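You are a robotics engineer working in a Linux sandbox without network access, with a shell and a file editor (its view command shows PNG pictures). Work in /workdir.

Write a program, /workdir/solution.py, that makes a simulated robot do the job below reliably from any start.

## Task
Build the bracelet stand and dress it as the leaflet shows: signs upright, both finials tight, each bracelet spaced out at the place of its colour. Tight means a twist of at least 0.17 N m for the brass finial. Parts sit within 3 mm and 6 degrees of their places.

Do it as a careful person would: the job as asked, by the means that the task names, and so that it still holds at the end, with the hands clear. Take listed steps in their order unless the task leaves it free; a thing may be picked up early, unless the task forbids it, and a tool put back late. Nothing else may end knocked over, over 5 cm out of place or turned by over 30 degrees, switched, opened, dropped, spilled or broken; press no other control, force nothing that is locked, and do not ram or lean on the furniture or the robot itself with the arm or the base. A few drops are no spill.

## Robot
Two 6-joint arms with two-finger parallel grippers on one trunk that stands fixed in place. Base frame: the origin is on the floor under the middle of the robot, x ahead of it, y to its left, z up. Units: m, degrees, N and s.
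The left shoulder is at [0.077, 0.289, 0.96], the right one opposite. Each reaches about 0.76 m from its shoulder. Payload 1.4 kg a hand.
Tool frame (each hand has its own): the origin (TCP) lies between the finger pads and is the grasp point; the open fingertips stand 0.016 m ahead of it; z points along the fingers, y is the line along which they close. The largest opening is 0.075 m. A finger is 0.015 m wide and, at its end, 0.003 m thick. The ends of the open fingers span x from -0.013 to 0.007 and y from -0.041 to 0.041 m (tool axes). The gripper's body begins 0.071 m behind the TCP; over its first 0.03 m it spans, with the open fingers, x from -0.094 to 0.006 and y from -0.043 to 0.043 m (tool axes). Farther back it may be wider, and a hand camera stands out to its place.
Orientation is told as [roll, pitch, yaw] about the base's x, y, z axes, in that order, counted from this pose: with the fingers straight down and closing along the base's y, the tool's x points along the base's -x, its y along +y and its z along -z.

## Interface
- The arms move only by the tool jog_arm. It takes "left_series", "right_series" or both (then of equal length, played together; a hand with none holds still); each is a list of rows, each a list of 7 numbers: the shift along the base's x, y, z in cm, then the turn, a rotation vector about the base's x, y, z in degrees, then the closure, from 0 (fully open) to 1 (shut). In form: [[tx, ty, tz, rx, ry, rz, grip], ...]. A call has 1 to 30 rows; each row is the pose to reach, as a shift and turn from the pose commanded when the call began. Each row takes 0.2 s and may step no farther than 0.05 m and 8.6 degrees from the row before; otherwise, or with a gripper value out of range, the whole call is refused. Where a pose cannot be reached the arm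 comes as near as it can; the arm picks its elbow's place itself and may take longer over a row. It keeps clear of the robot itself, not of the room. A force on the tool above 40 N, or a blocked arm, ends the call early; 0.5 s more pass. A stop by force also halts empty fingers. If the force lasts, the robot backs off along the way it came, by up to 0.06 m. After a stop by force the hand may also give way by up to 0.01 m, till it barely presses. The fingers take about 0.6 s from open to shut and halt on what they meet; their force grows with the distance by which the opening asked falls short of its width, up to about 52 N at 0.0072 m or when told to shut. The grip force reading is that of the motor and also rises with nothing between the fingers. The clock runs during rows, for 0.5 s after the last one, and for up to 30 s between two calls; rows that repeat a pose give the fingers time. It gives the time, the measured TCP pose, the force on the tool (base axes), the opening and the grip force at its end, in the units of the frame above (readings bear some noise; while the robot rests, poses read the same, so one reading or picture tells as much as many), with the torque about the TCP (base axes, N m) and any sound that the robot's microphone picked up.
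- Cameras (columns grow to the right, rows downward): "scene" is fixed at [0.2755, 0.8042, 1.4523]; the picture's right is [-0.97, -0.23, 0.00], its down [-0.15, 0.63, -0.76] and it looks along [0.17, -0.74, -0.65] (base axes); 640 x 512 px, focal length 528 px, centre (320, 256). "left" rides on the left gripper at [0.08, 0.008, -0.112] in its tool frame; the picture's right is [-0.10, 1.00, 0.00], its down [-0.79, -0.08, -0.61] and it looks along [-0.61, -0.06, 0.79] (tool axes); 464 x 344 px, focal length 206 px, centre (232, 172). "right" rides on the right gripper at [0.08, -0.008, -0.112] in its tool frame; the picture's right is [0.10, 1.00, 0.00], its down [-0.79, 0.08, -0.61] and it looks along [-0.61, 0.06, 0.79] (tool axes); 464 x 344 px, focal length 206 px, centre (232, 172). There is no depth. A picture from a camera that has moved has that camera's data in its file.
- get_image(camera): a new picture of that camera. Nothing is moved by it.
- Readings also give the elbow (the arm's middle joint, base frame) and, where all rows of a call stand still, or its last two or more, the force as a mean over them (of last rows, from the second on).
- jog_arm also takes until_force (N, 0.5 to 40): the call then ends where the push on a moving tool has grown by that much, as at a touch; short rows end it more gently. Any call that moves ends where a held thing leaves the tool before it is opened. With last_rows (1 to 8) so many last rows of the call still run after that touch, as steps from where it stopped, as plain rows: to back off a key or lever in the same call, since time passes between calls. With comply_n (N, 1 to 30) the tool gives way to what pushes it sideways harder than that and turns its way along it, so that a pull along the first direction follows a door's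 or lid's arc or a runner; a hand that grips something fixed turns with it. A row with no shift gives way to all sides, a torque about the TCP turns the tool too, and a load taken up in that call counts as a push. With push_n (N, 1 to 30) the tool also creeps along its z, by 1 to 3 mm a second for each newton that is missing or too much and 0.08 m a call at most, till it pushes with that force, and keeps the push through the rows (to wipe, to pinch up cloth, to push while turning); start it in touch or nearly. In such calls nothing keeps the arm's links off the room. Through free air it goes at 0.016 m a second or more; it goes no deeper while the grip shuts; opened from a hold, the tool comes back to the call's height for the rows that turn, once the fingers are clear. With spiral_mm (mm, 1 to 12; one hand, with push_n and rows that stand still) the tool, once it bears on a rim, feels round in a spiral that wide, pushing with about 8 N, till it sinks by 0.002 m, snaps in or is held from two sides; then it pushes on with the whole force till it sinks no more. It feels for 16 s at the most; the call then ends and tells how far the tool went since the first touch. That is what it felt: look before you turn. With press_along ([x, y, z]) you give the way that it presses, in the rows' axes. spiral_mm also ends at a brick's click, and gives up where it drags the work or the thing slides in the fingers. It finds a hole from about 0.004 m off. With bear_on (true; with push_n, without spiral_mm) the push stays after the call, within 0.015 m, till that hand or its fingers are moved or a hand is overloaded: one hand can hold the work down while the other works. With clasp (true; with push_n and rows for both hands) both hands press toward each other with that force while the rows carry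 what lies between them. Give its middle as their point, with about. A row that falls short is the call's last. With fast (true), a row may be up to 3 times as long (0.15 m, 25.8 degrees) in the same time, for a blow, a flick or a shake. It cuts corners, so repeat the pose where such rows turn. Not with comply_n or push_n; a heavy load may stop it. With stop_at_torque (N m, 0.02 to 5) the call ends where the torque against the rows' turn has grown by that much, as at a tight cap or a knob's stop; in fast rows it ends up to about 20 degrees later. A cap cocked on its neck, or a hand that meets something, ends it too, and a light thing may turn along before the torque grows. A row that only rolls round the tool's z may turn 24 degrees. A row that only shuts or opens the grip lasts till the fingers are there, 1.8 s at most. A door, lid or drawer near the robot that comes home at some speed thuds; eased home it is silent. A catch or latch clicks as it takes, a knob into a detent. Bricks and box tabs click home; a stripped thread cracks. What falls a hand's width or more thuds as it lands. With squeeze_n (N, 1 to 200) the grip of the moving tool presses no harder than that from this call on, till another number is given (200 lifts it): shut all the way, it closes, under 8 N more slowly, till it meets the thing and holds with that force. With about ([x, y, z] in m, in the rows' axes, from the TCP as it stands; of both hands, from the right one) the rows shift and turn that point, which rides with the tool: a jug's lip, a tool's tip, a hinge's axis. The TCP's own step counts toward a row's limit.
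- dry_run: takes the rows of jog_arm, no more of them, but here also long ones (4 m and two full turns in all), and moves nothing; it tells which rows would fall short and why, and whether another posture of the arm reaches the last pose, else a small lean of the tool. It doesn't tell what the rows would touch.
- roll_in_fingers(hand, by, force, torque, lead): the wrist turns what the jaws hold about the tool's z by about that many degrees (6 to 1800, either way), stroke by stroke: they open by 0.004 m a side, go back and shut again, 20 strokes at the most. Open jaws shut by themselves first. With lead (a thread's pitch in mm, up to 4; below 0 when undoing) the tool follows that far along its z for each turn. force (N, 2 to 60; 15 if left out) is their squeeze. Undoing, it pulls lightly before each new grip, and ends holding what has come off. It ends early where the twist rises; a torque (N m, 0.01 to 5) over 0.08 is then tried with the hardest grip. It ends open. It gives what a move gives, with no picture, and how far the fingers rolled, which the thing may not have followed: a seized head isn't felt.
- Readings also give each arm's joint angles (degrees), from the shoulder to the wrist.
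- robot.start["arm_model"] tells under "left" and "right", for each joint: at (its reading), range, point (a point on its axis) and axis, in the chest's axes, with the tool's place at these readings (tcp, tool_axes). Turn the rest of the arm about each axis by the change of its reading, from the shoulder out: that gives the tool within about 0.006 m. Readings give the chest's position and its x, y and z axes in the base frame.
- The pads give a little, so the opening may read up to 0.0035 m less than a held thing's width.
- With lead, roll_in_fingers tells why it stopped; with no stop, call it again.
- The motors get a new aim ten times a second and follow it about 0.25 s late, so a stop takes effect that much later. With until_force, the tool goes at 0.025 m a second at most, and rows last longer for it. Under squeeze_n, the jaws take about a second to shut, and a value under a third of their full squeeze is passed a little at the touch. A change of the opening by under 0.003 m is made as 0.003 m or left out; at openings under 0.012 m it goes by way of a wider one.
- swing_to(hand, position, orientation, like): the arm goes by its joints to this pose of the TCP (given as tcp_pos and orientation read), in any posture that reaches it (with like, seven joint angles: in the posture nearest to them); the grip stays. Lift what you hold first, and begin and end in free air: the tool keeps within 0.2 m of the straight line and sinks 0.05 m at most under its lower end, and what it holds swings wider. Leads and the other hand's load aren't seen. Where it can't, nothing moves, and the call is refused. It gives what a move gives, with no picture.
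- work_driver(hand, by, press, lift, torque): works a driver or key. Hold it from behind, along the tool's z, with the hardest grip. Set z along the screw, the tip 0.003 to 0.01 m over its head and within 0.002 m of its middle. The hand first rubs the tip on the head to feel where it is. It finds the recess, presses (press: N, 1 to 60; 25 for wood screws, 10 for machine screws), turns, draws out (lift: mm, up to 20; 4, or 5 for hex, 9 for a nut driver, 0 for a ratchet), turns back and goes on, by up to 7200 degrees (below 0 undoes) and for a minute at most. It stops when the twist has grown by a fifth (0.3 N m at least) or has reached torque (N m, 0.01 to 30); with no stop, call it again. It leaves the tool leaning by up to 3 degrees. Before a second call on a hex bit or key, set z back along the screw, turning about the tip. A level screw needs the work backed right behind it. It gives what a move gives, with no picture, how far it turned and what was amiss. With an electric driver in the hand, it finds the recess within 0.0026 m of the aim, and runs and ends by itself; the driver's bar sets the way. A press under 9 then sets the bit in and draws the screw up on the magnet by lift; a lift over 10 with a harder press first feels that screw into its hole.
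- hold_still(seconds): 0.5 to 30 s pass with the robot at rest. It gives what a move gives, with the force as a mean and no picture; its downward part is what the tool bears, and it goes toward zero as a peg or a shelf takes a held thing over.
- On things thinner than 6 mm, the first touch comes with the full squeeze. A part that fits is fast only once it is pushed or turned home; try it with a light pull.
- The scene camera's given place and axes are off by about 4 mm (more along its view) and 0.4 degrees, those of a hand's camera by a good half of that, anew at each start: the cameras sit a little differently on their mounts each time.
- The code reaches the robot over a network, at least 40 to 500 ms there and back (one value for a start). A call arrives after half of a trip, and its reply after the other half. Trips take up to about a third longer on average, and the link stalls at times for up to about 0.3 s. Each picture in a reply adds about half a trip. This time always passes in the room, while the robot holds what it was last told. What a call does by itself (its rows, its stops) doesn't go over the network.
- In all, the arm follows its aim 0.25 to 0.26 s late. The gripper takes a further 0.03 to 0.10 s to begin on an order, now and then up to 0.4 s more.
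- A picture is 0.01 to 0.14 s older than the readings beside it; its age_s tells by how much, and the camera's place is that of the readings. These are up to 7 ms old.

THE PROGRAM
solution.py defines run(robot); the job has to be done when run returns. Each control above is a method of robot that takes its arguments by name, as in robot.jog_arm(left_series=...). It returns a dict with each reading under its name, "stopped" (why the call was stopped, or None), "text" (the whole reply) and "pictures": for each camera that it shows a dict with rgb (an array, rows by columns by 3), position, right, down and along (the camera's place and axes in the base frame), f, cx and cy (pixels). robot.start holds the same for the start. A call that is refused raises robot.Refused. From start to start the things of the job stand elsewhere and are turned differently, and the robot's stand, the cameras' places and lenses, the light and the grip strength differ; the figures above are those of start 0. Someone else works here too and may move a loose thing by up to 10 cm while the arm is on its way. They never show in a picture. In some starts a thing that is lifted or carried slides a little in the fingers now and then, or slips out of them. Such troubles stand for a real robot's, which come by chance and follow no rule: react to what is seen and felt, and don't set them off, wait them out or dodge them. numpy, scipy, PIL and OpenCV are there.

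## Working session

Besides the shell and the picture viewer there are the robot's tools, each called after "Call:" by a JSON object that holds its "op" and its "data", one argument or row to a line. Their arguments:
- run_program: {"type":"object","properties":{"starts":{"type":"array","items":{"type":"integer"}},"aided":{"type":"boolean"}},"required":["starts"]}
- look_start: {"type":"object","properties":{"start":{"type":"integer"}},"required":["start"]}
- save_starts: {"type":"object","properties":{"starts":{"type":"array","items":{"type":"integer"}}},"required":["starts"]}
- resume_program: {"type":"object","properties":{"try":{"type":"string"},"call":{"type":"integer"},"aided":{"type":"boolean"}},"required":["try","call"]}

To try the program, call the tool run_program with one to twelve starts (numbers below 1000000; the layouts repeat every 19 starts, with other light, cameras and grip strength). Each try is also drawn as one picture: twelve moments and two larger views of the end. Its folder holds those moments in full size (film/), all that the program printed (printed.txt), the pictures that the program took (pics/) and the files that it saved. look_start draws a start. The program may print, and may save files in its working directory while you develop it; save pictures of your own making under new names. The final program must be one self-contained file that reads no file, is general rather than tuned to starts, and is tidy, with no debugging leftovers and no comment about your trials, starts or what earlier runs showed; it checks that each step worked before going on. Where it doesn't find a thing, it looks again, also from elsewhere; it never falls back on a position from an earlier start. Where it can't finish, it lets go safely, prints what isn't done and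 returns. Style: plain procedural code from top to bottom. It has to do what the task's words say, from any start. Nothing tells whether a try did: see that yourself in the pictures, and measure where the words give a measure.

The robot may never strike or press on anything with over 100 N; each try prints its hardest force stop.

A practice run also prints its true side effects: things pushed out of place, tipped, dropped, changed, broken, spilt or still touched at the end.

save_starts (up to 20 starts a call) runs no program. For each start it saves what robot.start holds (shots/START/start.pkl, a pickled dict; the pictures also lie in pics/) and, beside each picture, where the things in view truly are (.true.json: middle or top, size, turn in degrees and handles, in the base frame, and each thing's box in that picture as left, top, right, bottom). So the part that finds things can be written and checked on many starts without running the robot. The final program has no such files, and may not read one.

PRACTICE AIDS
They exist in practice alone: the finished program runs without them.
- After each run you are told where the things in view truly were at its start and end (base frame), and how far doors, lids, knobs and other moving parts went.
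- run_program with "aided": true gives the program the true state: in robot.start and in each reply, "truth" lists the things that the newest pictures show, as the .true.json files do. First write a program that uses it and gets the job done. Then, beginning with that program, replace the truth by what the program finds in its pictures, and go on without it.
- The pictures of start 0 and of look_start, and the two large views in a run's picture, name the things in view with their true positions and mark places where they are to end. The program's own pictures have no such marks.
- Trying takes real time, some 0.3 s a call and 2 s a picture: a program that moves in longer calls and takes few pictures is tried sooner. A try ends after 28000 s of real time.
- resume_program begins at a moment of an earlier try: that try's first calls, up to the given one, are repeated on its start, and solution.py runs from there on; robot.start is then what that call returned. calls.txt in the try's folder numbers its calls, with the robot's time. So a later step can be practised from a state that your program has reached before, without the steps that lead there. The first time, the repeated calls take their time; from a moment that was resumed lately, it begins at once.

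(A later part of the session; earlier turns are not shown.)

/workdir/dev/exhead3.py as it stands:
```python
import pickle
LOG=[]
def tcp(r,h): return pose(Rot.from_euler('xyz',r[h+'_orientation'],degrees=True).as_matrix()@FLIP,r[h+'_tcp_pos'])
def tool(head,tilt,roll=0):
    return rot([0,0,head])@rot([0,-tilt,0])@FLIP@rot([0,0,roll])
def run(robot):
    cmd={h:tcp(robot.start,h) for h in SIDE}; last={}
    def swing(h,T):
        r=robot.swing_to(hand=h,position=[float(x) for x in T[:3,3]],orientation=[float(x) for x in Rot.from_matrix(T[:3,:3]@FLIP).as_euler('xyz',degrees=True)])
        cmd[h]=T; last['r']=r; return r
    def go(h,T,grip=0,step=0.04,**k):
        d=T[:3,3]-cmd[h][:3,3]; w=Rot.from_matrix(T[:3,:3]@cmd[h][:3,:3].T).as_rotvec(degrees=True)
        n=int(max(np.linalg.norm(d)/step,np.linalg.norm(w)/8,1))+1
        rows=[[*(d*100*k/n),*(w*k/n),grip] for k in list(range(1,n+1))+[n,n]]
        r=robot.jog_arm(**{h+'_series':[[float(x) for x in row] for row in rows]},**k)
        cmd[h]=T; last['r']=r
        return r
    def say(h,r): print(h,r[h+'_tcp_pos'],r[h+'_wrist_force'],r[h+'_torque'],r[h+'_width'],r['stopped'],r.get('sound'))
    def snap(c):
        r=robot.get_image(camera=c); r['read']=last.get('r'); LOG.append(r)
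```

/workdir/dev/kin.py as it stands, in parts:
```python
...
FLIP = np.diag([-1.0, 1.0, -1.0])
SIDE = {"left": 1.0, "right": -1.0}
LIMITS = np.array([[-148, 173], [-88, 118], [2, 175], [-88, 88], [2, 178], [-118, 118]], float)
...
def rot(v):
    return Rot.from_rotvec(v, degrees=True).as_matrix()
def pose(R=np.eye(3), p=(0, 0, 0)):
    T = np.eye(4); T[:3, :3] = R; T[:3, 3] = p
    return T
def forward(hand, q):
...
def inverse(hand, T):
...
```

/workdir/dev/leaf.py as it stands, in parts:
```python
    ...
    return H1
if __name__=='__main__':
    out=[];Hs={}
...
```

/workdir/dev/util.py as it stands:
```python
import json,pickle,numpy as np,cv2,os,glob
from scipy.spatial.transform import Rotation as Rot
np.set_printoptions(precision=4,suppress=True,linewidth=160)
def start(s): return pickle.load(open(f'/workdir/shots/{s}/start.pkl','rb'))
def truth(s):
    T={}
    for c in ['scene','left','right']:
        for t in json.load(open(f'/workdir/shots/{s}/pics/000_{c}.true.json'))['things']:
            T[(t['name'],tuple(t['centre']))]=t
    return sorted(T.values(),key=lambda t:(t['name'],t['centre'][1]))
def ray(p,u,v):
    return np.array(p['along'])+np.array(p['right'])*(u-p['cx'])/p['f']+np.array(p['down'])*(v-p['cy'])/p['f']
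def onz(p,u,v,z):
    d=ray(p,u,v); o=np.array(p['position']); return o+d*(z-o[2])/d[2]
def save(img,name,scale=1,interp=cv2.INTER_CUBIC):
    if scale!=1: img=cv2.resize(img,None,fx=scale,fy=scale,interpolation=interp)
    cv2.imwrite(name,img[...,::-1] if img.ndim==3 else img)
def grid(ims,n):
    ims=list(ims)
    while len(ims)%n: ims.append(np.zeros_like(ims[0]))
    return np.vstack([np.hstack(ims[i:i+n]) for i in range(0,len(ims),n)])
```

View /tmp/a.png

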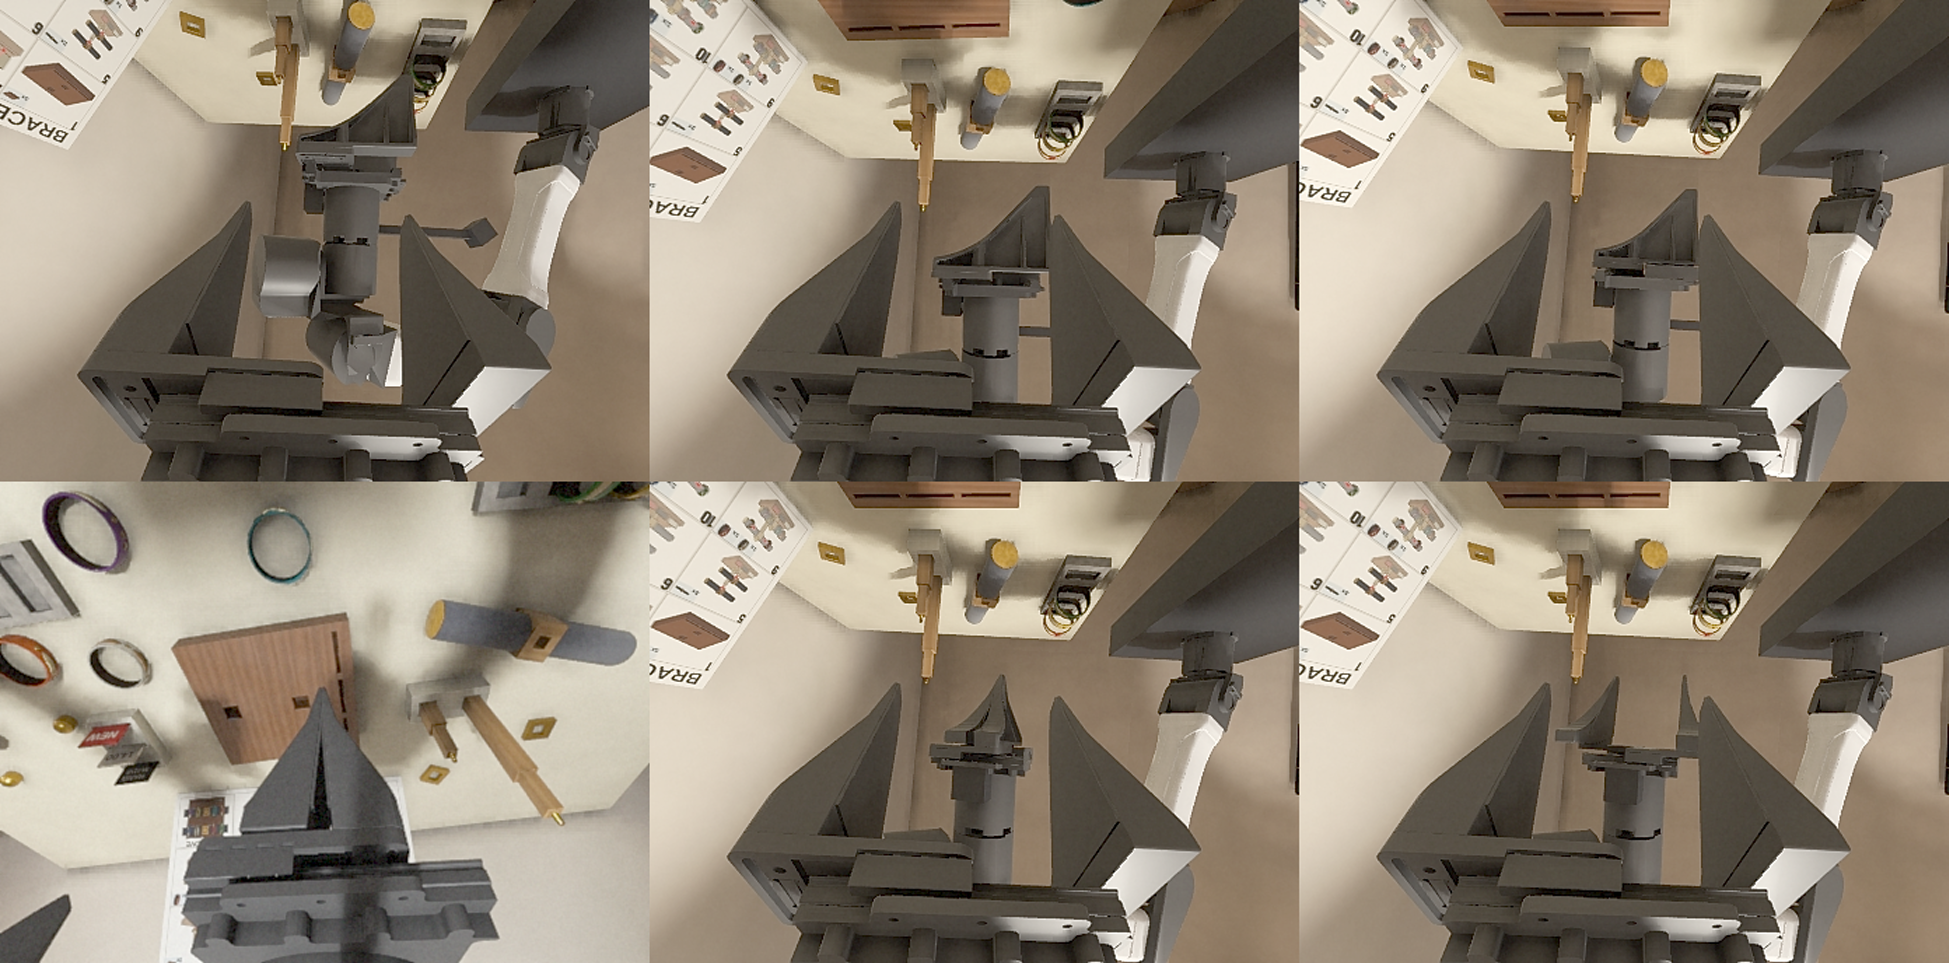

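```bash
cd /workdir
cat > /tmp/body.py <<'E'
    CAM={"left":pose(np.array([[-0.0975,0.9952,0],[-0.787,-0.0771,-0.612],[-0.609,-0.0597,0.791]]).T,[0.08,0.008,-0.112]),
     "right":pose(np.array([[0.0975,0.9952,0],[-0.787,0.0771,-0.612],[-0.609,0.0597,0.791]]).T,[0.08,-0.008,-0.112])}
    tr={t['name']:t for t in robot.start['truth']}
    B=np.array(tr['weighted stand base']['centre']); P=np.array(tr['tall oak post']['centre'])
    rng=np.random.default_rng(int(B[0]*1000))
    pts=np.array([[x,y,z,1] for x,z in((0,.016),(-.094,-.05),(.09,-.112),(-.044,-.16),(-.1,-.18),(0,-.06)) for y in(-.06,.06)]).T
    def free(h,q):
        p=(forward(h,q)@pts)[:3]
        if p[2].min()<0.83 or p[0].min()<0.17: return False
        if ((np.hypot(p[0]-P[0],p[1]-P[1]+0.02)<0.11)&(p[2]<1.01)).any(): return False
        if (p[0]>0.58+0.6*(p[2]-0.74)).any(): return False
        return True
    def goq(h,q):
        q0=inverse(h,cmd[h]); T0=cmd[h]; n=1
        while True:
            n+=1; Ts=[forward(h,q0+(q-q0)*k/n) for k in range(n+1)]
            if max(max(np.linalg.norm(a[:3,3]-b[:3,3])/0.048,np.degrees(Rot.from_matrix(a[:3,:3]@b[:3,:3].T).magnitude())/8.3) for a,b in zip(Ts,Ts[1:]))<1: break
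        if n>27 or not all(free(h,q0+(q-q0)*k/n) for k in range(1,n+1)): return False
        rows=[[float(x) for x in [*(100*(T[:3,3]-T0[:3,3])),*Rot.from_matrix(T[:3,:3]@T0[:3,:3].T).as_rotvec(degrees=True),0]] for T in Ts[1:]+Ts[-1:]*3]
        r=robot.jog_arm(**{h+'_series':rows}); cmd[h]=Ts[-1]; last['r']=r
        if r['stopped'] or 'short' in r['text']: print(r['text'][-300:])
        return True
    for h in SIDE: swing(h,pose(tool(0,20),[0.28,0.48*SIDE[h],1.05]))
    snap('scene')
    for h in SIDE:
        n=0
        while n<36:
            R=rot([0,0,rng.uniform(-130,130)])@rot([0,-rng.uniform(-25,60),0])@rot([rng.uniform(-30,30),0,0])@FLIP
            C=R@CAM[h][:3,:3]
            d=C@np.array([rng.uniform(-.5,.5),rng.uniform(-.5,-.2),1]); d/=np.linalg.norm(d)
            if d[2]>-0.55: continue
            T=pose(R,B-d*rng.uniform(0.22,0.38)-R@CAM[h][:3,3])
            q=inverse(h,T)
            if q is None or (q<LIMITS[:,0]+6).any() or (q>LIMITS[:,1]-6).any() or q[2]<30: continue
            q0=inverse(h,cmd[h])
            if goq(h,q):
                snap(h); LOG[-1]['dq']=q-q0; LOG[-1]['qc']=q; n+=1
                if n%6==0:
                    for s in (1,-1):
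                        dq=s*np.array([4,4,-4,4,4,4.])*rng.choice([-1,1],6); 
                        if goq(h,q+dq) and goq(h,q): snap(h); LOG[-1]['dq']=-dq; LOG[-1]['qc']=q
        swing(h,pose(tool(0,20),[0.28,0.48*SIDE[h],1.05]))
    pickle.dump(LOG,open('log.pkl','wb'))
E
cat dev/kin.py dev/exhead3.py /tmp/body.py > solution.py
```

```text
(no output)
```

Call:
{"op": "run_program", "data": {
  "starts": [0,15,7,16],
  "aided": true
}}

```text
start 0: the program ran to its end; ended at 363 s after 218 calls; force stops 0; side effects: none; picture: runs/009_start0/film.png
truly, at the start (base frame, m): weighted stand base middle [0.494, -0.024, 0.754], turned -90.0 degrees; short oak post middle [0.605, 0.15, 0.809], turned -90.0 degrees; square brass collar middle [0.349, 0.079, 0.744], turned -104.0 degrees; velvet bar middle [0.489, 0.331, 0.763], turned 101.0 degrees; tall oak post middle [0.605, 0.21, 0.852], turned -90.0 degrees; square brass collar middle [0.734, 0.279, 0.744], turned -11.0 degrees; velvet bar middle [0.502, -0.278, 0.763], turned 101.0 degrees; sign plate middle [0.61, -0.295, 0.773], turned -90.0 degrees; sign plate middle [0.65, -0.295, 0.773], turned -90.0 degrees; sign plate middle [0.57, -0.295, 0.773], turned -90.0 degrees; wide laced bracelet middle [0.398, -0.386, 0.778], turned -87.0 degrees; wide laced bracelet middle [0.307, 0.161, 0.75], turned 171.0 degrees; wide laced bracelet middle [0.385, 0.274, 0.778], turned -90.0 degrees; wide laced bracelet middle [0.377, -0.189, 0.75], turned -69.0 degrees; wide laced bracelet middle [0.385, 0.226, 0.778], turned -90.0 degrees; wide laced bracelet middle [0.375, 0.412, 0.75], turned 70.0 degrees
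truly, at the end (base frame, m): weighted stand base middle [0.494, -0.024, 0.754], turned -90.0 degrees; short oak post middle [0.605, 0.15, 0.809], turned -90.0 degrees; velvet bar middle [0.489, 0.331, 0.763], turned 101.0 degrees; tall oak post middle [0.605, 0.21, 0.852], turned -90.0 degrees; square brass collar middle [0.734, 0.279, 0.744], turned -11.0 degrees; velvet bar middle [0.502, -0.278, 0.763], turned 101.0 degrees; sign plate middle [0.61, -0.295, 0.773], turned -90.0 degrees; sign plate middle [0.65, -0.295, 0.773], turned -90.0 degrees; sign plate middle [0.57, -0.295, 0.773], turned -90.0 degrees; wide laced bracelet middle [0.398, -0.386, 0.778], turned -87.0 degrees; wide laced bracelet middle [0.307, 0.161, 0.75], turned 171.0 degrees; wide laced bracelet middle [0.385, 0.274, 0.778], turned -90.0 degrees; wide laced bracelet middle [0.377, -0.189, 0.75], turned -69.0 degrees; wide laced bracelet middle [0.385, 0.226, 0.778], turned -90.0 degrees; wide laced bracelet middle [0.375, 0.412, 0.75], turned 70.0 degrees; wide laced bracelet middle [0.311, -0.292, 0.75], turned -175.0 degrees

start 15: the program ran to its end; ended at 347 s after 200 calls; force stops 0; side effects: none; picture: runs/009_start15/film.png
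truly, at the start (base frame, m): weighted stand base middle [0.379, 0.055, 0.754], turned 83.0 degrees; short oak post middle [0.505, 0.25, 0.809], turned -90.0 degrees; square brass collar middle [0.595, 0.199, 0.744], turned 131.0 degrees; velvet bar middle [0.4, 0.379, 0.763], turned -83.0 degrees; tall oak post middle [0.505, 0.31, 0.852], turned -90.0 degrees; square brass collar middle [0.631, 0.423, 0.744], turned -110.0 degrees; velvet bar middle [0.413, -0.214, 0.763], turned -95.0 degrees; sign plate middle [0.51, -0.195, 0.773], turned -90.0 degrees; sign plate middle [0.55, -0.195, 0.773], turned -90.0 degrees; sign plate middle [0.47, -0.195, 0.773], turned -90.0 degrees; wide laced bracelet middle [0.285, -0.29, 0.778], turned -76.0 degrees; wide laced bracelet middle [0.209, 0.176, 0.75], turned -179.0 degrees; wide laced bracelet middle [0.285, 0.374, 0.778], turned -90.0 degrees; wide laced bracelet middle [0.322, -0.117, 0.75], turned 130.0 degrees; wide laced bracelet middle [0.285, 0.326, 0.778], turned -90.0 degrees; wide laced bracelet middle [0.286, 0.512, 0.75], turned 148.0 degrees
truly, at the end (base frame, m): weighted stand base middle [0.379, 0.055, 0.754], turned 83.0 degrees; short oak post middle [0.505, 0.25, 0.809], turned -90.0 degrees; square brass collar middle [0.595, 0.199, 0.744], turned 131.0 degrees; velvet bar middle [0.4, 0.379, 0.763], turned -83.0 degrees; tall oak post middle [0.505, 0.31, 0.852], turned -90.0 degrees; square brass collar middle [0.631, 0.423, 0.744], turned -110.0 degrees; velvet bar middle [0.413, -0.214, 0.763], turned -95.0 degrees; sign plate middle [0.51, -0.195, 0.773], turned -90.0 degrees; sign plate middle [0.55, -0.195, 0.773], turned -90.0 degrees; sign plate middle [0.47, -0.195, 0.773],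 turned -90.0 degrees; wide laced bracelet middle [0.285, -0.29, 0.778], turned -76.0 degrees; wide laced bracelet middle [0.209, 0.176, 0.75], turned -179.0 degrees; wide laced bracelet middle [0.285, 0.374, 0.778], turned -90.0 degrees; wide laced bracelet middle [0.322, -0.117, 0.75], turned 130.0 degrees; wide laced bracelet middle [0.285, 0.326, 0.778], turned -90.0 degrees; wide laced bracelet middle [0.286, 0.512, 0.75], turned 148.0 degrees

start 7: the program ran to its end; ended at 310 s after 194 calls; force stops 0; side effects: none; picture: runs/009_start7/film.png
truly, at the start (base frame, m): weighted stand base middle [0.466, -0.029, 0.754], turned -92.0 degrees; short oak post middle [0.505, 0.2, 0.809], turned -90.0 degrees; square brass collar middle [0.447, 0.148, 0.744], turned -124.0 degrees; velvet bar middle [0.6, 0.371, 0.763], turned -103.0 degrees; tall oak post middle [0.505, 0.26, 0.852], turned -90.0 degrees; square brass collar middle [0.354, 0.451, 0.744], turned 31.0 degrees; velvet bar middle [0.488, -0.464, 0.763], turned -91.0 degrees; sign plate middle [0.51, -0.245, 0.773], turned -90.0 degrees; sign plate middle [0.55, -0.245, 0.773], turned -90.0 degrees; sign plate middle [0.47, -0.245, 0.773], turned -90.0 degrees; wide laced bracelet middle [0.255, -0.328, 0.778], turned -89.0 degrees; wide laced bracelet middle [0.264, 0.056, 0.75], turned -77.0 degrees; wide laced bracelet middle [0.35, 0.253, 0.778], turned -100.0 degrees; wide laced bracelet middle [0.291, -0.128, 0.75], turned -93.0 degrees; wide laced bracelet middle [0.342, 0.206, 0.778], turned -100.0 degrees; wide laced bracelet middle [0.359, 0.3, 0.778], turned -100.0 degrees
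truly, at the end (base frame, m): weighted stand base middle [0.466, -0.029, 0.754], turned -92.0 degrees; short oak post middle [0.505, 0.2, 0.809], turned -90.0 degrees; square brass collar middle [0.447, 0.148, 0.744], turned -124.0 degrees; velvet bar middle [0.6, 0.371, 0.763], turned -103.0 degrees; tall oak post middle [0.505, 0.26, 0.852], turned -90.0 degrees; square brass collar middle [0.354, 0.451, 0.744], turned 31.0 degrees; velvet bar middle [0.488, -0.464, 0.763], turned -91.0 degrees; sign plate middle [0.51, -0.245, 0.773], turned -90.0 degrees; sign plate middle [0.55, -0.245, 0.773], turned -90.0 degrees; sign plate middle [0.47, -0.245, 0.773], turned -90.0 degrees; wide laced bracelet middle [0.255, -0.328, 0.778], turned -89.0 degrees; wide laced bracelet middle [0.264, 0.056, 0.75], turned -77.0 degrees; wide laced bracelet middle [0.35, 0.253, 0.778], turned -100.0 degrees; wide laced bracelet middle [0.291, -0.128, 0.75], turned -93.0 degrees; wide laced bracelet middle [0.342, 0.206, 0.778], turned -100.0 degrees; wide laced bracelet middle [0.359, 0.3, 0.778], turned -100.0 degrees

start 16: the program ran to its end; ended at 309 s after 206 calls; force stops 0; side effects: none; picture: runs/009_start16/film.png
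truly, at the start (base frame, m): weighted stand base middle [0.444, 0.105, 0.754], turned -91.0 degrees; short oak post middle [0.555, 0.3, 0.809], turned -90.0 degrees; square brass collar middle [0.425, 0.263, 0.744], turned -108.0 degrees; velvet bar middle [0.631, 0.044, 0.763], turned 91.0 degrees; tall oak post middle [0.555, 0.36, 0.852], turned -90.0 degrees; square brass collar middle [0.676, 0.394, 0.744], turned -43.0 degrees; velvet bar middle [0.599, -0.37, 0.763], turned -86.0 degrees; sign plate middle [0.56, -0.145, 0.773], turned -90.0 degrees; sign plate middle [0.6, -0.145, 0.773], turned -90.0 degrees; sign plate middle [0.52, -0.145, 0.773], turned -90.0 degrees; wide laced bracelet middle [0.287, -0.144, 0.75], turned 91.0 degrees; wide laced bracelet middle [0.3, 0.286, 0.778], turned -99.0 degrees; wide laced bracelet middle [0.466, 0.392, 0.75], turned 112.0 degrees; wide laced bracelet middle [0.284, 0.003, 0.75], turned -81.0 degrees; wide laced bracelet middle [0.307, 0.334, 0.778], turned -99.0 degrees; wide laced bracelet middle [0.389, 0.547, 0.75], turned 70.0 degrees
truly, at the end (base frame, m): weighted stand base middle [0.444, 0.105, 0.754], turned -91.0 degrees; short oak post middle [0.555, 0.3, 0.809], turned -90.0 degrees; square brass collar middle [0.425, 0.263, 0.744], turned -108.0 degrees; velvet bar middle [0.631, 0.044, 0.763], turned 91.0 degrees; tall oak post middle [0.555, 0.36, 0.852], turned -90.0 degrees; square brass collar middle [0.676, 0.394, 0.744], turned -43.0 degrees; velvet bar middle [0.599, -0.37, 0.763], turned -86.0 degrees; sign plate middle [0.56, -0.145, 0.773], turned -90.0 degrees; sign plate middle [0.6, -0.145, 0.773], turned -90.0 degrees; sign plate middle [0.52, -0.145, 0.773], turned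 -90.0 degrees; wide laced bracelet middle [0.287, -0.144, 0.75], turned 91.0 degrees; wide laced bracelet middle [0.3, 0.286, 0.778], turned -99.0 degrees; wide laced bracelet middle [0.466, 0.392, 0.75], turned 112.0 degrees; wide laced bracelet middle [0.284, 0.003, 0.75], turned -81.0 degrees; wide laced bracelet middle [0.307, 0.334, 0.778], turned -99.0 degrees; wide laced bracelet middle [0.389, 0.547, 0.75], turned 70.0 degrees
```

```bash
cd /workdir/dev; cat > v1.py <<'E'
from util import *; from kin import *
def campose(p):
    M=np.array([p['right'],p['down'],p['along']]).T; u,_,vt=np.linalg.svd(M)
    return pose(u@vt,p['position'])
def inv(T): return pose(T[:3,:3].T,-T[:3,:3].T@T[:3,3])
def put(T,P): return P@T[:3,:3].T+T[:3,3]
def pix(p,X): return X[...,:2]/X[...,2:]*p['f']+[p['cx']-.5,p['cy']-.5]
def seg(a,b,n1,n2,step,tag):
    a,b=np.array(a,float),np.array(b,float); L=np.linalg.norm(b-a); n=max(2,int(L/step))
    return [np.r_[a+(b-a)*k,(b-a)/L,n1,n2,tag] for k in np.linspace(0,1,n+2)[1:-1]]
def rect(c,hx,hy,z,step,tag,n1=(0,0,1),side=True):
    E=[]
    for k,(a,b,n) in enumerate([((-hx,-hy),(-hx,hy),(-1,0,0)),((hx,-hy),(hx,hy),(1,0,0)),((-hx,-hy),(hx,-hy),(0,-1,0)),((-hx,hy),(hx,hy),(0,1,0))]):
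        E+=seg([c[0]+a[0],c[1]+a[1],z],[c[0]+b[0],c[1]+b[1],z],n1,n if side else n1,step,tag+k)
    return E
def base_model():
    E=rect((0,0),.104,.102,0,.008,0)+rect((0,0),.104,.102,-.028,.008,4,(0,0,-1))
    E+=rect((-.030,0),.0105,.0105,0,.004,8,side=False)+rect((.066,0),.0105,.0105,0,.004,12,side=False)
    for i,y in enumerate((-.064,0,.064)): E+=rect((-.0855,y),.0027,.0277,0,.008,16+4*i,side=False)
    return np.array(E)
def handmask(im):
    m=np.zeros(im.shape[:2],np.uint8)
    cv2.fillPoly(m,[np.int32([[190,135],[170,135],[65,245],[110,344],[400,344],[425,245],[298,132],[280,132],[280,230],[190,230]])],1)
    return m
def measure(p,T,E,R,mask):
    X=put(T,E[:,:3]); n1=E[:,6:9]@T[:3,:3].T; n2=E[:,9:12]@T[:3,:3].T
    d=X/np.linalg.norm(X,axis=1,keepdims=True)
    f1=(n1*d).sum(1); f2=(n2*d).sum(1)
    u=pix(p,X); t=pix(p,X+1e-4*E[:,3:6]@T[:3,:3].T)-u; t/=np.linalg.norm(t,axis=1,keepdims=True); n=t[:,::-1]*[1,-1]
    ok=(np.minimum(f1,f2)<-0.1)&(X[:,2]>0.03)&(u>4).all(1)&(u<[460,340]).all(1)
    ok[ok]=mask[u[ok,1].astype(int),u[ok,0].astype(int)]==0
    idx=np.nonzero(ok)[0]
    if len(idx)<5: return None
    s=np.arange(-R-1,R+1.01,.5); prof=0
    for k in (-1.5,0,1.5):
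        g=(u[idx,None]+n[idx,None]*s[None,:,None]+k*t[idx,None]).astype(np.float32)
        prof=prof+cv2.remap(p['fl'],g[...,0],g[...,1],cv2.INTER_LINEAR,borderMode=cv2.BORDER_REPLICATE)/3
    G=np.linalg.norm(prof[:,2:]-prof[:,:-2],axis=2); s=s[1:-1]
    W=G*np.exp(-.5*(s/(R*0.8))**2); W[:,1:-1][(G[:,1:-1]<G[:,2:])|(G[:,1:-1]<G[:,:-2])]=0
    j=W[:,1:-1].argmax(1)+1; r=np.arange(len(j)); a,b,c=G[r,j-1],G[r,j],G[r,j+1]
    off=s[j]+.5*np.clip(.5*(a-c)/(a-2*b+c-1e-9),-.5,.5)
    k=(b>5)&(W[r,j]>0)
    return idx[k],(u[idx]+n[idx]*off[:,None])[k],n[idx][k],b[k]
def solve(p,T,E,m,scale,prior,T0):
    idx,uv,n,g=m
    for it in range(4):
        X=put(T,E[idx,:3]); r=((uv-pix(p,X))*n).sum(1)
        a=np.c_[n,-(n*X[:,:2]).sum(1)/X[:,2]]*p['f']/X[:,2:]
        J=np.c_[a,np.cross(X,a)]
        w=np.minimum(g/20,1)/(1+(r/scale)**2)**2/max(scale,.3)**2
        D=T@inv(T0); e=np.r_[D[:3,3],Rot.from_matrix(D[:3,:3]).as_rotvec()]
        Hs=J.T@(J*w[:,None]); x=np.linalg.solve(Hs+np.diag(prior**-2.),J.T@(w*r)-e/prior**2)
        T=pose(Rot.from_rotvec(x[3:]).as_matrix(),x[:3])@T
    return T,r,Hs
def fit(p,T0,E):
    p['fl']=cv2.GaussianBlur(p['rgb'].astype(np.float32),(0,0),.6); mask=handmask(p['rgb'])
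    T=T0; out=E[E[:,12]<8]
    for R,sc,pr in ((30,12,.003),(22,7,.005),(14,4,.008),(8,2.5,.01),(5,1.5,.02),(3,1,.03),(2,.6,.03),(2,.5,.03)):
        EE=out if R>6 else E
        if R>6:
            X=put(T,EE[:,:3]); k=((EE[:,6:9]@T[:3,:3].T*X).sum(1)*(EE[:,9:12]@T[:3,:3].T*X).sum(1))<0; EE=EE[k]
        m=measure(p,T,EE,R,mask)
        if m is None: return None
        T,r,Hs=solve(p,T,EE,m,sc,np.array([pr]*3+[.1]*3),T0)
    return T,r,Hs,m
def draw(p,T,E,k=2):
    im=cv2.resize(p['rgb'],None,fx=k,fy=k,interpolation=cv2.INTER_CUBIC)
    for u in pix(p,put(T,E[:,:3])): cv2.circle(im,tuple(np.int32((u+.5)*k)),1,(0,255,0),-1)
    return im
if __name__=='__main__':
    E=base_model(); res={}
    for s in (0,15,7,16):
        L=pickle.load(open(f'../runs/009_start{s}/log.pkl','rb'))
        b=[t for t in truth(s) if 'base' in t['name']][0]; B=pose(rot([0,0,b['yaw']+90]),b['centre'][:2]+[.768])
        res[s]=[]
        for r in L[1:]:
            h,p=list(r['pictures'].items())[0]; C=campose(p)
            f=fit(p,inv(C)@B,E)
            if f is None: continue
            T,e,Hs,m=f; Ct=B@inv(T)
            p.pop('fl')
            res[s].append(dict(h=h,p=p,T=T,B=B,C=C,Ct=Ct,inl=(np.abs(e)<.7).mean(),n=len(e),Hs=Hs,m=m,e=e,read=r['read'],dq=r['dq'],qc=r['qc']))
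        print(s,np.round([x['inl'] for x in res[s]],2))
    pickle.dump(res,open('/tmp/res.pkl','wb'))
    save(grid([draw(x['p'],x['T'],E) for x in res[0][3:60:10]],3),'/tmp/a.png',.7)
E
python3 v1.py
```

```text
0 [0.88 0.86 0.83 0.95 0.88 0.95 0.97 0.93 0.96 0.89 0.96 0.8  0.82 0.97 0.95 0.95 0.68 0.93 0.73 0.91 0.94 0.99 0.87 0.91 0.91 0.84 0.87 0.66 0.92 0.9  0.88
 0.89 0.94 0.95 0.96 0.92 0.7  0.94 0.91 0.87 0.83 0.8  0.81 0.9  0.96 0.99 1.   0.96 0.96 0.92 0.94 0.83 0.96 0.98 0.99 0.98 0.92 0.91 0.9  0.92 0.95 0.92
 0.95 0.9  0.98 0.89 0.88 0.85 0.99 0.93 0.97 0.98 0.9  0.97 0.97 0.96 0.97 0.97 0.96 0.86 0.98 0.89 0.91 0.86 0.97 0.97 0.97 1.   0.91 0.98 0.96 1.   0.92
 0.98 0.91]
15 [0.99 0.97 0.97 1.   0.96 0.94 0.99 0.93 0.97 0.99 0.75 0.91 0.91 0.88 0.83 1.   0.97 0.98 0.98 0.97 0.96 0.98 0.7  0.99 1.   1.   0.97 0.97 0.97 0.9  0.95
 0.96 0.97 0.92 0.91 0.93 0.99 0.99 0.98 0.84 0.96 0.97 0.98 0.97 0.99 1.   0.9  0.98 0.95 0.92 0.9  0.92 0.92 0.87 1.   0.98 0.98 0.99 0.99 0.98 0.99 0.91
 0.91 0.96 0.97 0.95 0.96 0.99 0.98 0.81 1.   0.98 0.92 0.9  0.97 0.91 0.98 0.97 1.   0.98 0.98 0.99 0.98 0.93 0.96 0.98 0.99 0.96 0.92]
7 [0.9  0.69 0.93 0.89 0.96 0.95 0.94 0.94 0.97 0.97 0.98 0.92 0.91 0.83 0.84 0.79 0.95 0.9  0.91 0.64 0.63 0.84 0.87 0.84 0.89 0.85 0.89 0.99 0.94 1.   0.67
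 0.97 1.   1.   0.95 0.87 0.95 0.96 0.95 0.92 0.9  0.76 0.94 0.95 0.96 1.   0.88 0.84 0.84 0.96 0.95 0.98 1.   0.9  0.93 0.87 0.93 0.94 0.99 0.94 0.98 0.97
 0.98 0.99 0.82 0.89 0.92 0.86 0.83 0.88 0.8  0.9  0.86 1.   0.68 0.88 0.53 1.   1.   0.98 0.81 0.96 0.86 0.87 1.   0.96 1.  ]
16 [0.92 0.93 0.97 0.89 0.84 0.97 0.9  0.89 0.84 0.84 0.66 0.78 0.99 0.88 0.93 0.89 0.82 0.99 0.92 0.75 0.86 0.85 0.84 0.87 0.99 0.97 0.97 0.96 0.92 0.96 0.91
 0.96 0.82 0.99 0.92 0.64 0.68 0.69 0.75 0.9  0.85 0.9  0.9  0.9  0.92 0.91 0.93 0.92 0.97 0.88 0.98 0.96 0.84 0.84 0.84 0.98 0.88 0.89 0.94 0.98 0.84 1.
 0.85 0.98 0.98 0.88 0.99 0.99 0.97 0.95 0.98 0.96 0.95 0.9  0.97 0.98 0.98 0.98 0.97 0.88 0.99 0.97 0.98 0.98 0.97 0.84 0.92 0.89 0.93 0.97 0.97]
```

View /tmp/a.png

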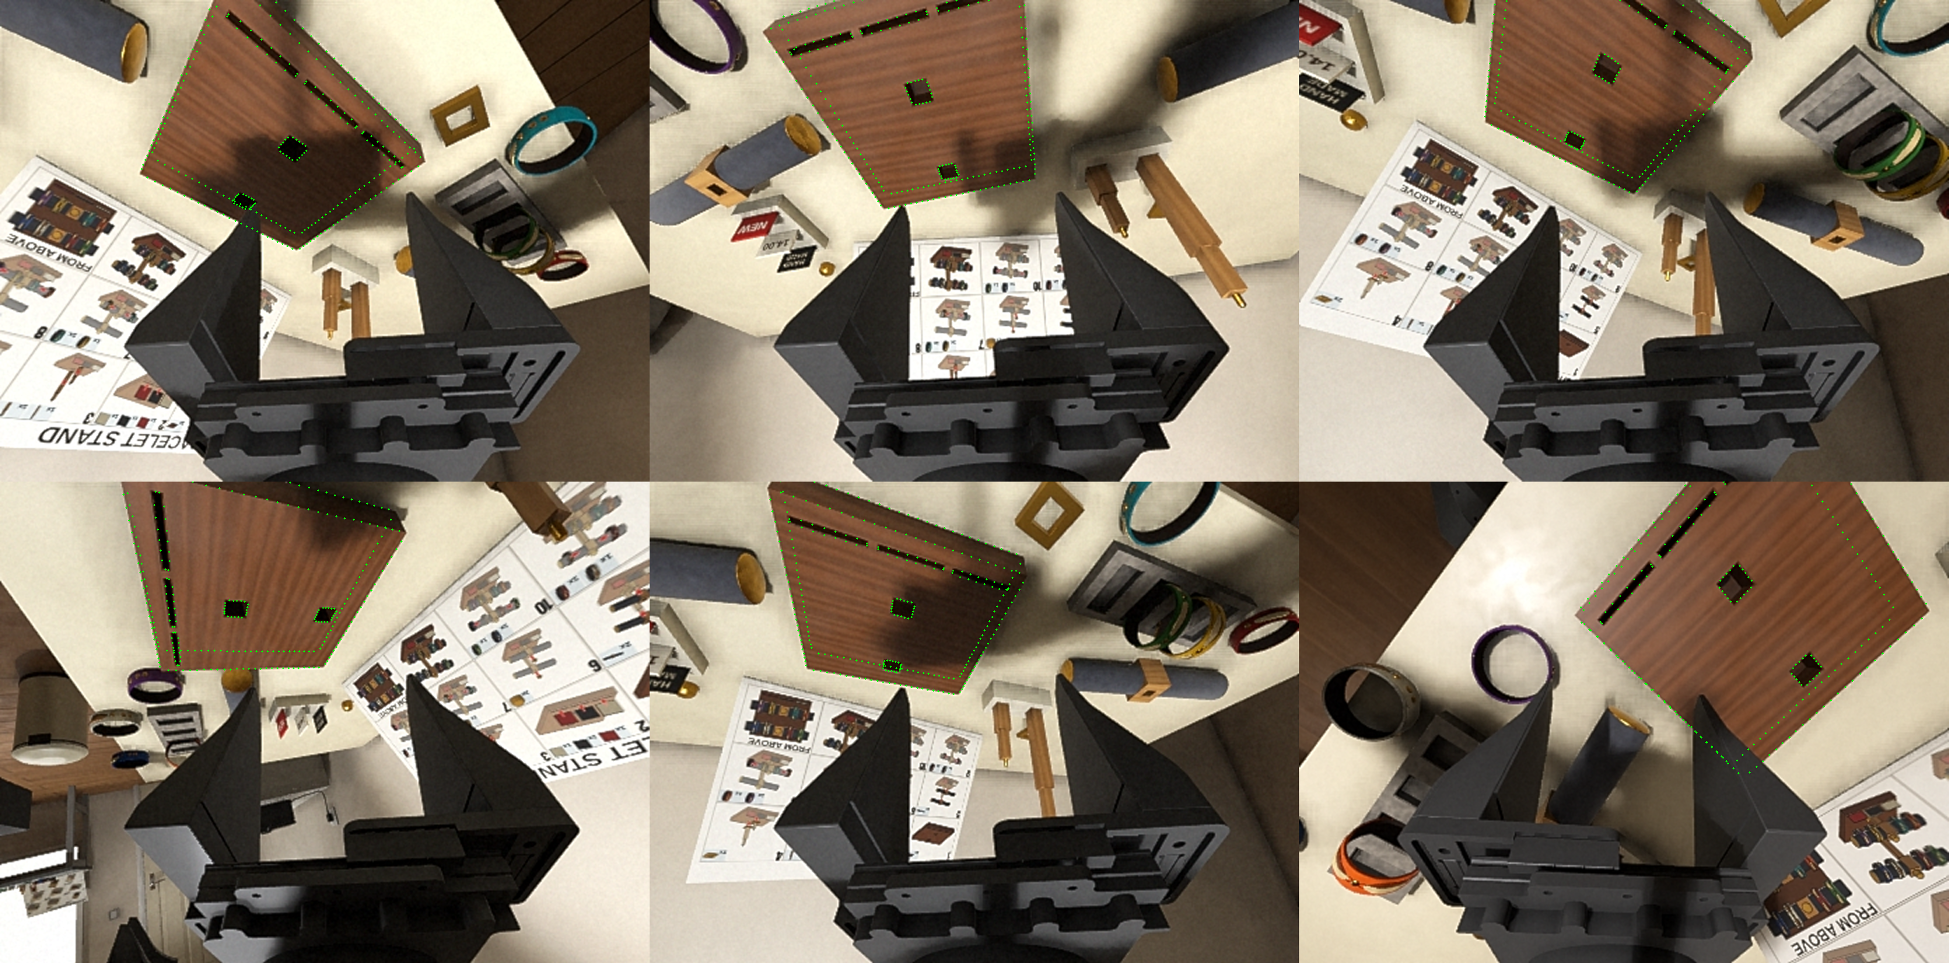

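```bash
cd /workdir/dev; cat > an3.py <<'E'
from v1 import *
res=pickle.load(open('/tmp/res.pkl','rb')); E=base_model()
for s in res:
 for hand in SIDE:
  N=28+4; A=np.zeros((N,N)); bb=np.zeros(N)
  for x in res[s]:
    if x['inl']<.85 or x['h']!=hand: continue
    idx,uv,n,g=x['m']; p=x['p']; T=x['T']; X=put(T,E[idx,:3]); r=x['e']
    a=np.c_[n,-(n*X[:,:2]).sum(1)/X[:,2]]*p['f']/X[:,2:]; J=np.c_[a,np.cross(X,a)]
    tag=E[idx,12].astype(int); d=np.where((tag%4<2)[:,None],[1,0,0],[0,1,0])@T[:3,:3].T
    K=np.zeros((len(r),N)); K[np.arange(len(r)),tag]=(a*d).sum(1)*1e-3
    xy=X[:,:2]/X[:,2:]; K[:,28]=(n*xy).sum(1)*206*.01; K[:,29]=(n*xy).sum(1)*206*.01*(xy**2).sum(1); K[:,30:32]=n
    w=1/(1+(r/.6)**2)**2
    Hjj=J.T@(J*w[:,None]); Hjk=J.T@(K*w[:,None]); S=np.linalg.solve(Hjj+1e-6*np.eye(6),Hjk)
    A+=K.T@(K*w[:,None])-Hjk.T@S; bb+=K.T@(w*r)-S.T@(J.T@(w*r))
  pr=np.r_[[1e4]*4,[1e-2]*24,[1e-2]*4]
  d=np.linalg.solve(A+np.diag(pr),bb); np.set_printoptions(precision=1,linewidth=220); print(s,hand,d[4:28],np.round(d[28:],2).tolist())
np.set_printoptions(precision=1)
for s in (0,):
  for x in res[s][:22]+res[s][48:60]:
    D=x['Ct']@inv(x['C']); R=x['C'][:3,:3]
    print(x['h'],np.round(x['inl'],2),x['qc'].round(),(x['Ct'][:3,3]-x['C'][:3,3])*1000,Rot.from_matrix(D[:3,:3]).as_rotvec(degrees=True),np.sign(x['dq']))
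E
python3 an3.py
```

```text
0 left [ 0.1  0.   0.   0.1 -0.2 -0.3 -0.1  0.2 -0.2 -0.5 -0.1  0.1 -0.5 -0.6  0.   0.3 -0.5 -0.5 -0.1  0.2 -0.6 -0.5 -0.2 -0. ] [-0.43, -0.08, -0.07, -0.71]
0 right [ 0.2  0.   0.1  0.  -0.2 -0.1 -0.2 -0.3 -0.1 -0.3 -0.2 -0.1 -0.5 -0.3 -0.3 -0.1 -0.5 -0.4 -0.3 -0.3 -0.6 -0.5 -0.3 -0.3] [-0.07, 0.02, 0.18, -0.06]
15 left [ 0.  -0.1 -0.  -0.3  0.1  0.2  0.1  0.2 -0.1  0.2 -0.1  0.2 -0.  -0.3  0.1  0.4  0.1 -0.3  0.   0.2  0.  -0.3  0.   0.2] [-0.01, -0.06, -0.08, 0.26]
15 right [ 0.  -0.1  0.  -0.1  0.1  0.2  0.3  0.2 -0.1  0.2  0.2  0.3 -0.  -0.2  0.2  0.2 -0.  -0.2  0.   0.2 -0.  -0.2  0.1  0.3] [-0.11, 0.02, -0.1, -0.11]
7 left [ 0.2  0.   0.1 -0.  -0.2 -0.4  0.  -0.   0.  -0.5  0.1 -0.  -0.6 -0.7 -0.2  0.1 -0.6 -0.6 -0.2  0.1 -0.6 -0.6 -0.2  0. ] [-0.22, -0.0, -0.14, -0.22]
7 right [ 0.1  0.   0.2  0.  -0.1 -0.2 -0.1 -0.2 -0.2 -0.4 -0.1 -0.  -0.4 -0.4 -0.2 -0.  -0.4 -0.4 -0.3 -0.1 -0.5 -0.6 -0.2 -0.3] [-0.08, -0.02, -0.02, 0.18]
16 left [ 0.3  0.   0.2 -0.2 -0.1 -0.2 -0.1 -0.1 -0.  -0.5  0.  -0.1 -0.5 -0.5 -0.3 -0.1 -0.4 -0.5 -0.2 -0.1 -0.5 -0.6 -0.2 -0.2] [-0.11, 0.1, 0.02, -0.07]
16 right [ 0.2  0.   0.2  0.  -0.1 -0.3 -0.  -0.4  0.  -0.4  0.1 -0.2 -0.4 -0.5 -0.2 -0.2 -0.4 -0.6 -0.1 -0.3 -0.6 -0.7  0.  -0.6] [-0.25, -0.11, -0.11, 0.0]
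left 0.88 [ 45.  15. 107.  23. 117.  19.] [4.8 0.9 2.2] [ 3.3  0.8 -2.7] [ 1.  1.  1. -1.  1.  1.]
left 0.86 [25. 53. 49. 55. 71. 95.] [ 2.4  1.5 -5.8] [ 1.  -0.2 -3. ] [-1.  1. -1.  1. -1.  1.]
left 0.83 [ 48.  35.  75.  57. 108.  46.] [ 5.2  2.7 -3.1] [ 1.8  1.1 -2.7] [ 1. -1.  1.  1.  1. -1.]
left 0.95 [ 45.  44.  60.  73. 105.  96.] [ 1.1  3.1 -2.2] [ 1.   1.5 -3.1] [-1.  1. -1.  1. -1.  1.]
left 0.88 [ 43.  66.  31.  70. 100. -48.] [ 6.7 -5.4 -3.2] [ 1.6  1.1 -3.1] [-1.  1. -1. -1. -1. -1.]
left 0.95 [ 33.   8. 106.  25.  96. -21.] [ 6.  -2.6  1.4] [ 2.7  0.1 -2.8] [-1. -1.  1. -1. -1.  1.]
left 0.97 [ 33.   8. 106.  25.  96. -21.] [ 6.2 -1.2  1.6] [ 2.8  0.3 -2.3] [ 1. -1. -1.  1. -1. -1.]
left 0.93 [ 33.   8. 106.  25.  96. -21.] [ 6.  -2.6  1. ] [ 2.7  0.2 -2.8] [-1. -1. -1.  1. -1.  1.]
left 0.96 [ 60.  33.  76.  53. 120.  19.] [ 5.2 -0.5 -1. ] [ 2.8  0.7 -2.9] [ 1.  1. -1.  1.  1.  1.]
left 0.89 [ 41.  40.  80.  34.  98. -57.] [ 4.9 -5.6 -1.8] [ 2.   0.2 -2.9] [-1.  1.  1. -1. -1. -1.]
left 0.96 [ 56.  41.  76.  46. 113. -70.] [ 4.6 -6.5 -4.4] [ 2.4  0.5 -2.6] [ 1.  1. -1.  1.  1. -1.]
left 0.8 [ 35.  21. 111.   5. 106.   7.] [ 6.3 14.4 -0.4] [ 1.7  1.  -3.4] [-1. -1.  1. -1. -1.  1.]
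left 0.82 [ 36.  12. 115.  21.  91.  35.] [ 4.2  1.4 -1.6] [ 2.5 -0.2 -2.4] [ 1. -1.  1.  1. -1.  1.]
left 0.97 [37. 48. 41. 79. 99. 30.] [ 7.   3.4 -1.4] [ 1.   1.1 -2.8] [ 1.  1. -1.  1.  1. -1.]
left 0.95 [37. 48. 41. 79. 99. 30.] [ 7.6  2.2 -1.9] [ 1.4  1.4 -3.1] [ 1. -1.  1. -1. -1.  1.]
left 0.95 [37. 48. 41. 79. 99. 30.] [ 6.4  1.5 -2.4] [ 1.2  1.3 -3.1] [-1. -1.  1.  1. -1. -1.]
left 0.68 [ 55.  33.  93.  44. 111. -59.] [-7.1 -8.9 -7.2] [ 2.7 -0.7 -1.9] [ 1. -1.  1. -1.  1. -1.]
left 0.93 [ 43.  39.  64.  66. 121.  36.] [4.6 0.7 0.5] [ 2.1  1.9 -2.8] [-1.  1. -1.  1.  1.  1.]
left 0.73 [29. 26. 95. 32. 74.  4.] [ 8.3 11.1  0.5] [ 0.3  0.6 -3.2] [-1. -1.  1. -1. -1. -1.]
left 0.91 [ 40.  57.  46.  69.  85. -27.] [ 5.3 -2.6 -3.9] [ 0.6 -0.1 -2.5] [ 1.  1. -1.  1.  1. -1.]
left 0.94 [47. 27. 80. 55. 86.  7.] [ 6.2 -2.3 -2.4] [ 1.4 -0.2 -2.8] [ 1. -1.  1. -1.  1.  1.]
left 0.99 [ 40.  29.  76.  58. 104.  74.] [ 1.9  1.9 -2.3] [ 1.6  1.2 -3.1] [-1.  1. -1.  1.  1.  1.]
right 0.96 [ 30.  47.  58.  64. 100.  72.] [-0.7  3.4 -3.3] [-1.2  0.2 -0.3] [ 1.  1. -1. -1.  1.  1.]
right 0.92 [ 39.  14. 103.  30.  80.  35.] [-1.5  0.4 -3.2] [-1.5  0.2 -1. ] [ 1. -1.  1. -1. -1. -1.]
right 0.94 [ 23.  45.  54.  76.  78. 111.] [ 3.5  6.6 -3.5] [-1.7  0.7 -0.2] [-1.  1. -1.  1. -1.  1.]
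right 0.83 [ 33.  17. 111.  12.  86.  31.] [ 0.2 -0.8 -2.9] [-0.8  0.6 -0.8] [ 1. -1.  1. -1.  1. -1.]
right 0.96 [ 34.   1. 120.  27.  86. -23.] [-1.  -3.1 -0.4] [-0.7  0.4 -0.7] [ 1. -1.  1.  1.  1. -1.]
right 0.98 [ 9. 49. 68. 72. 68. 59.] [2.6 5.8 1.1] [-1.6  0.3 -0.1] [-1.  1. -1.  1. -1.  1.]
right 0.99 [ 9. 49. 68. 72. 68. 59.] [2.2 5.7 1.6] [-1.5  0.3 -0.1] [-1.  1. -1.  1.  1.  1.]
right 0.98 [ 9. 49. 68. 72. 68. 59.] [2.4 5.8 1.8] [-1.6  0.4 -0. ] [-1.  1.  1. -1. -1.  1.]
right 0.92 [26. 43. 55. 73. 77. 65.] [ 0.2  3.3 -3.3] [-1.3  0.3 -0.4] [ 1. -1. -1.  1.  1.  1.]
right 0.91 [33. 23. 97. 39. 98. -1.] [-1.1 -2.1 -0.6] [-0.8  0.3 -0.7] [ 1. -1.  1. -1.  1. -1.]
right 0.9 [ 13.  17. 100.  39.  68.  77.] [ 1.8  5.  -1.3] [-1.1  0.9 -0.4] [-1. -1.  1. -1. -1.  1.]
right 0.92 [ 55.  17. 101.  37. 117.  93.] [-2.5  0.7 -7. ] [-1.2 -0.4 -0.2] [ 1. -1.  1. -1.  1.  1.]
```

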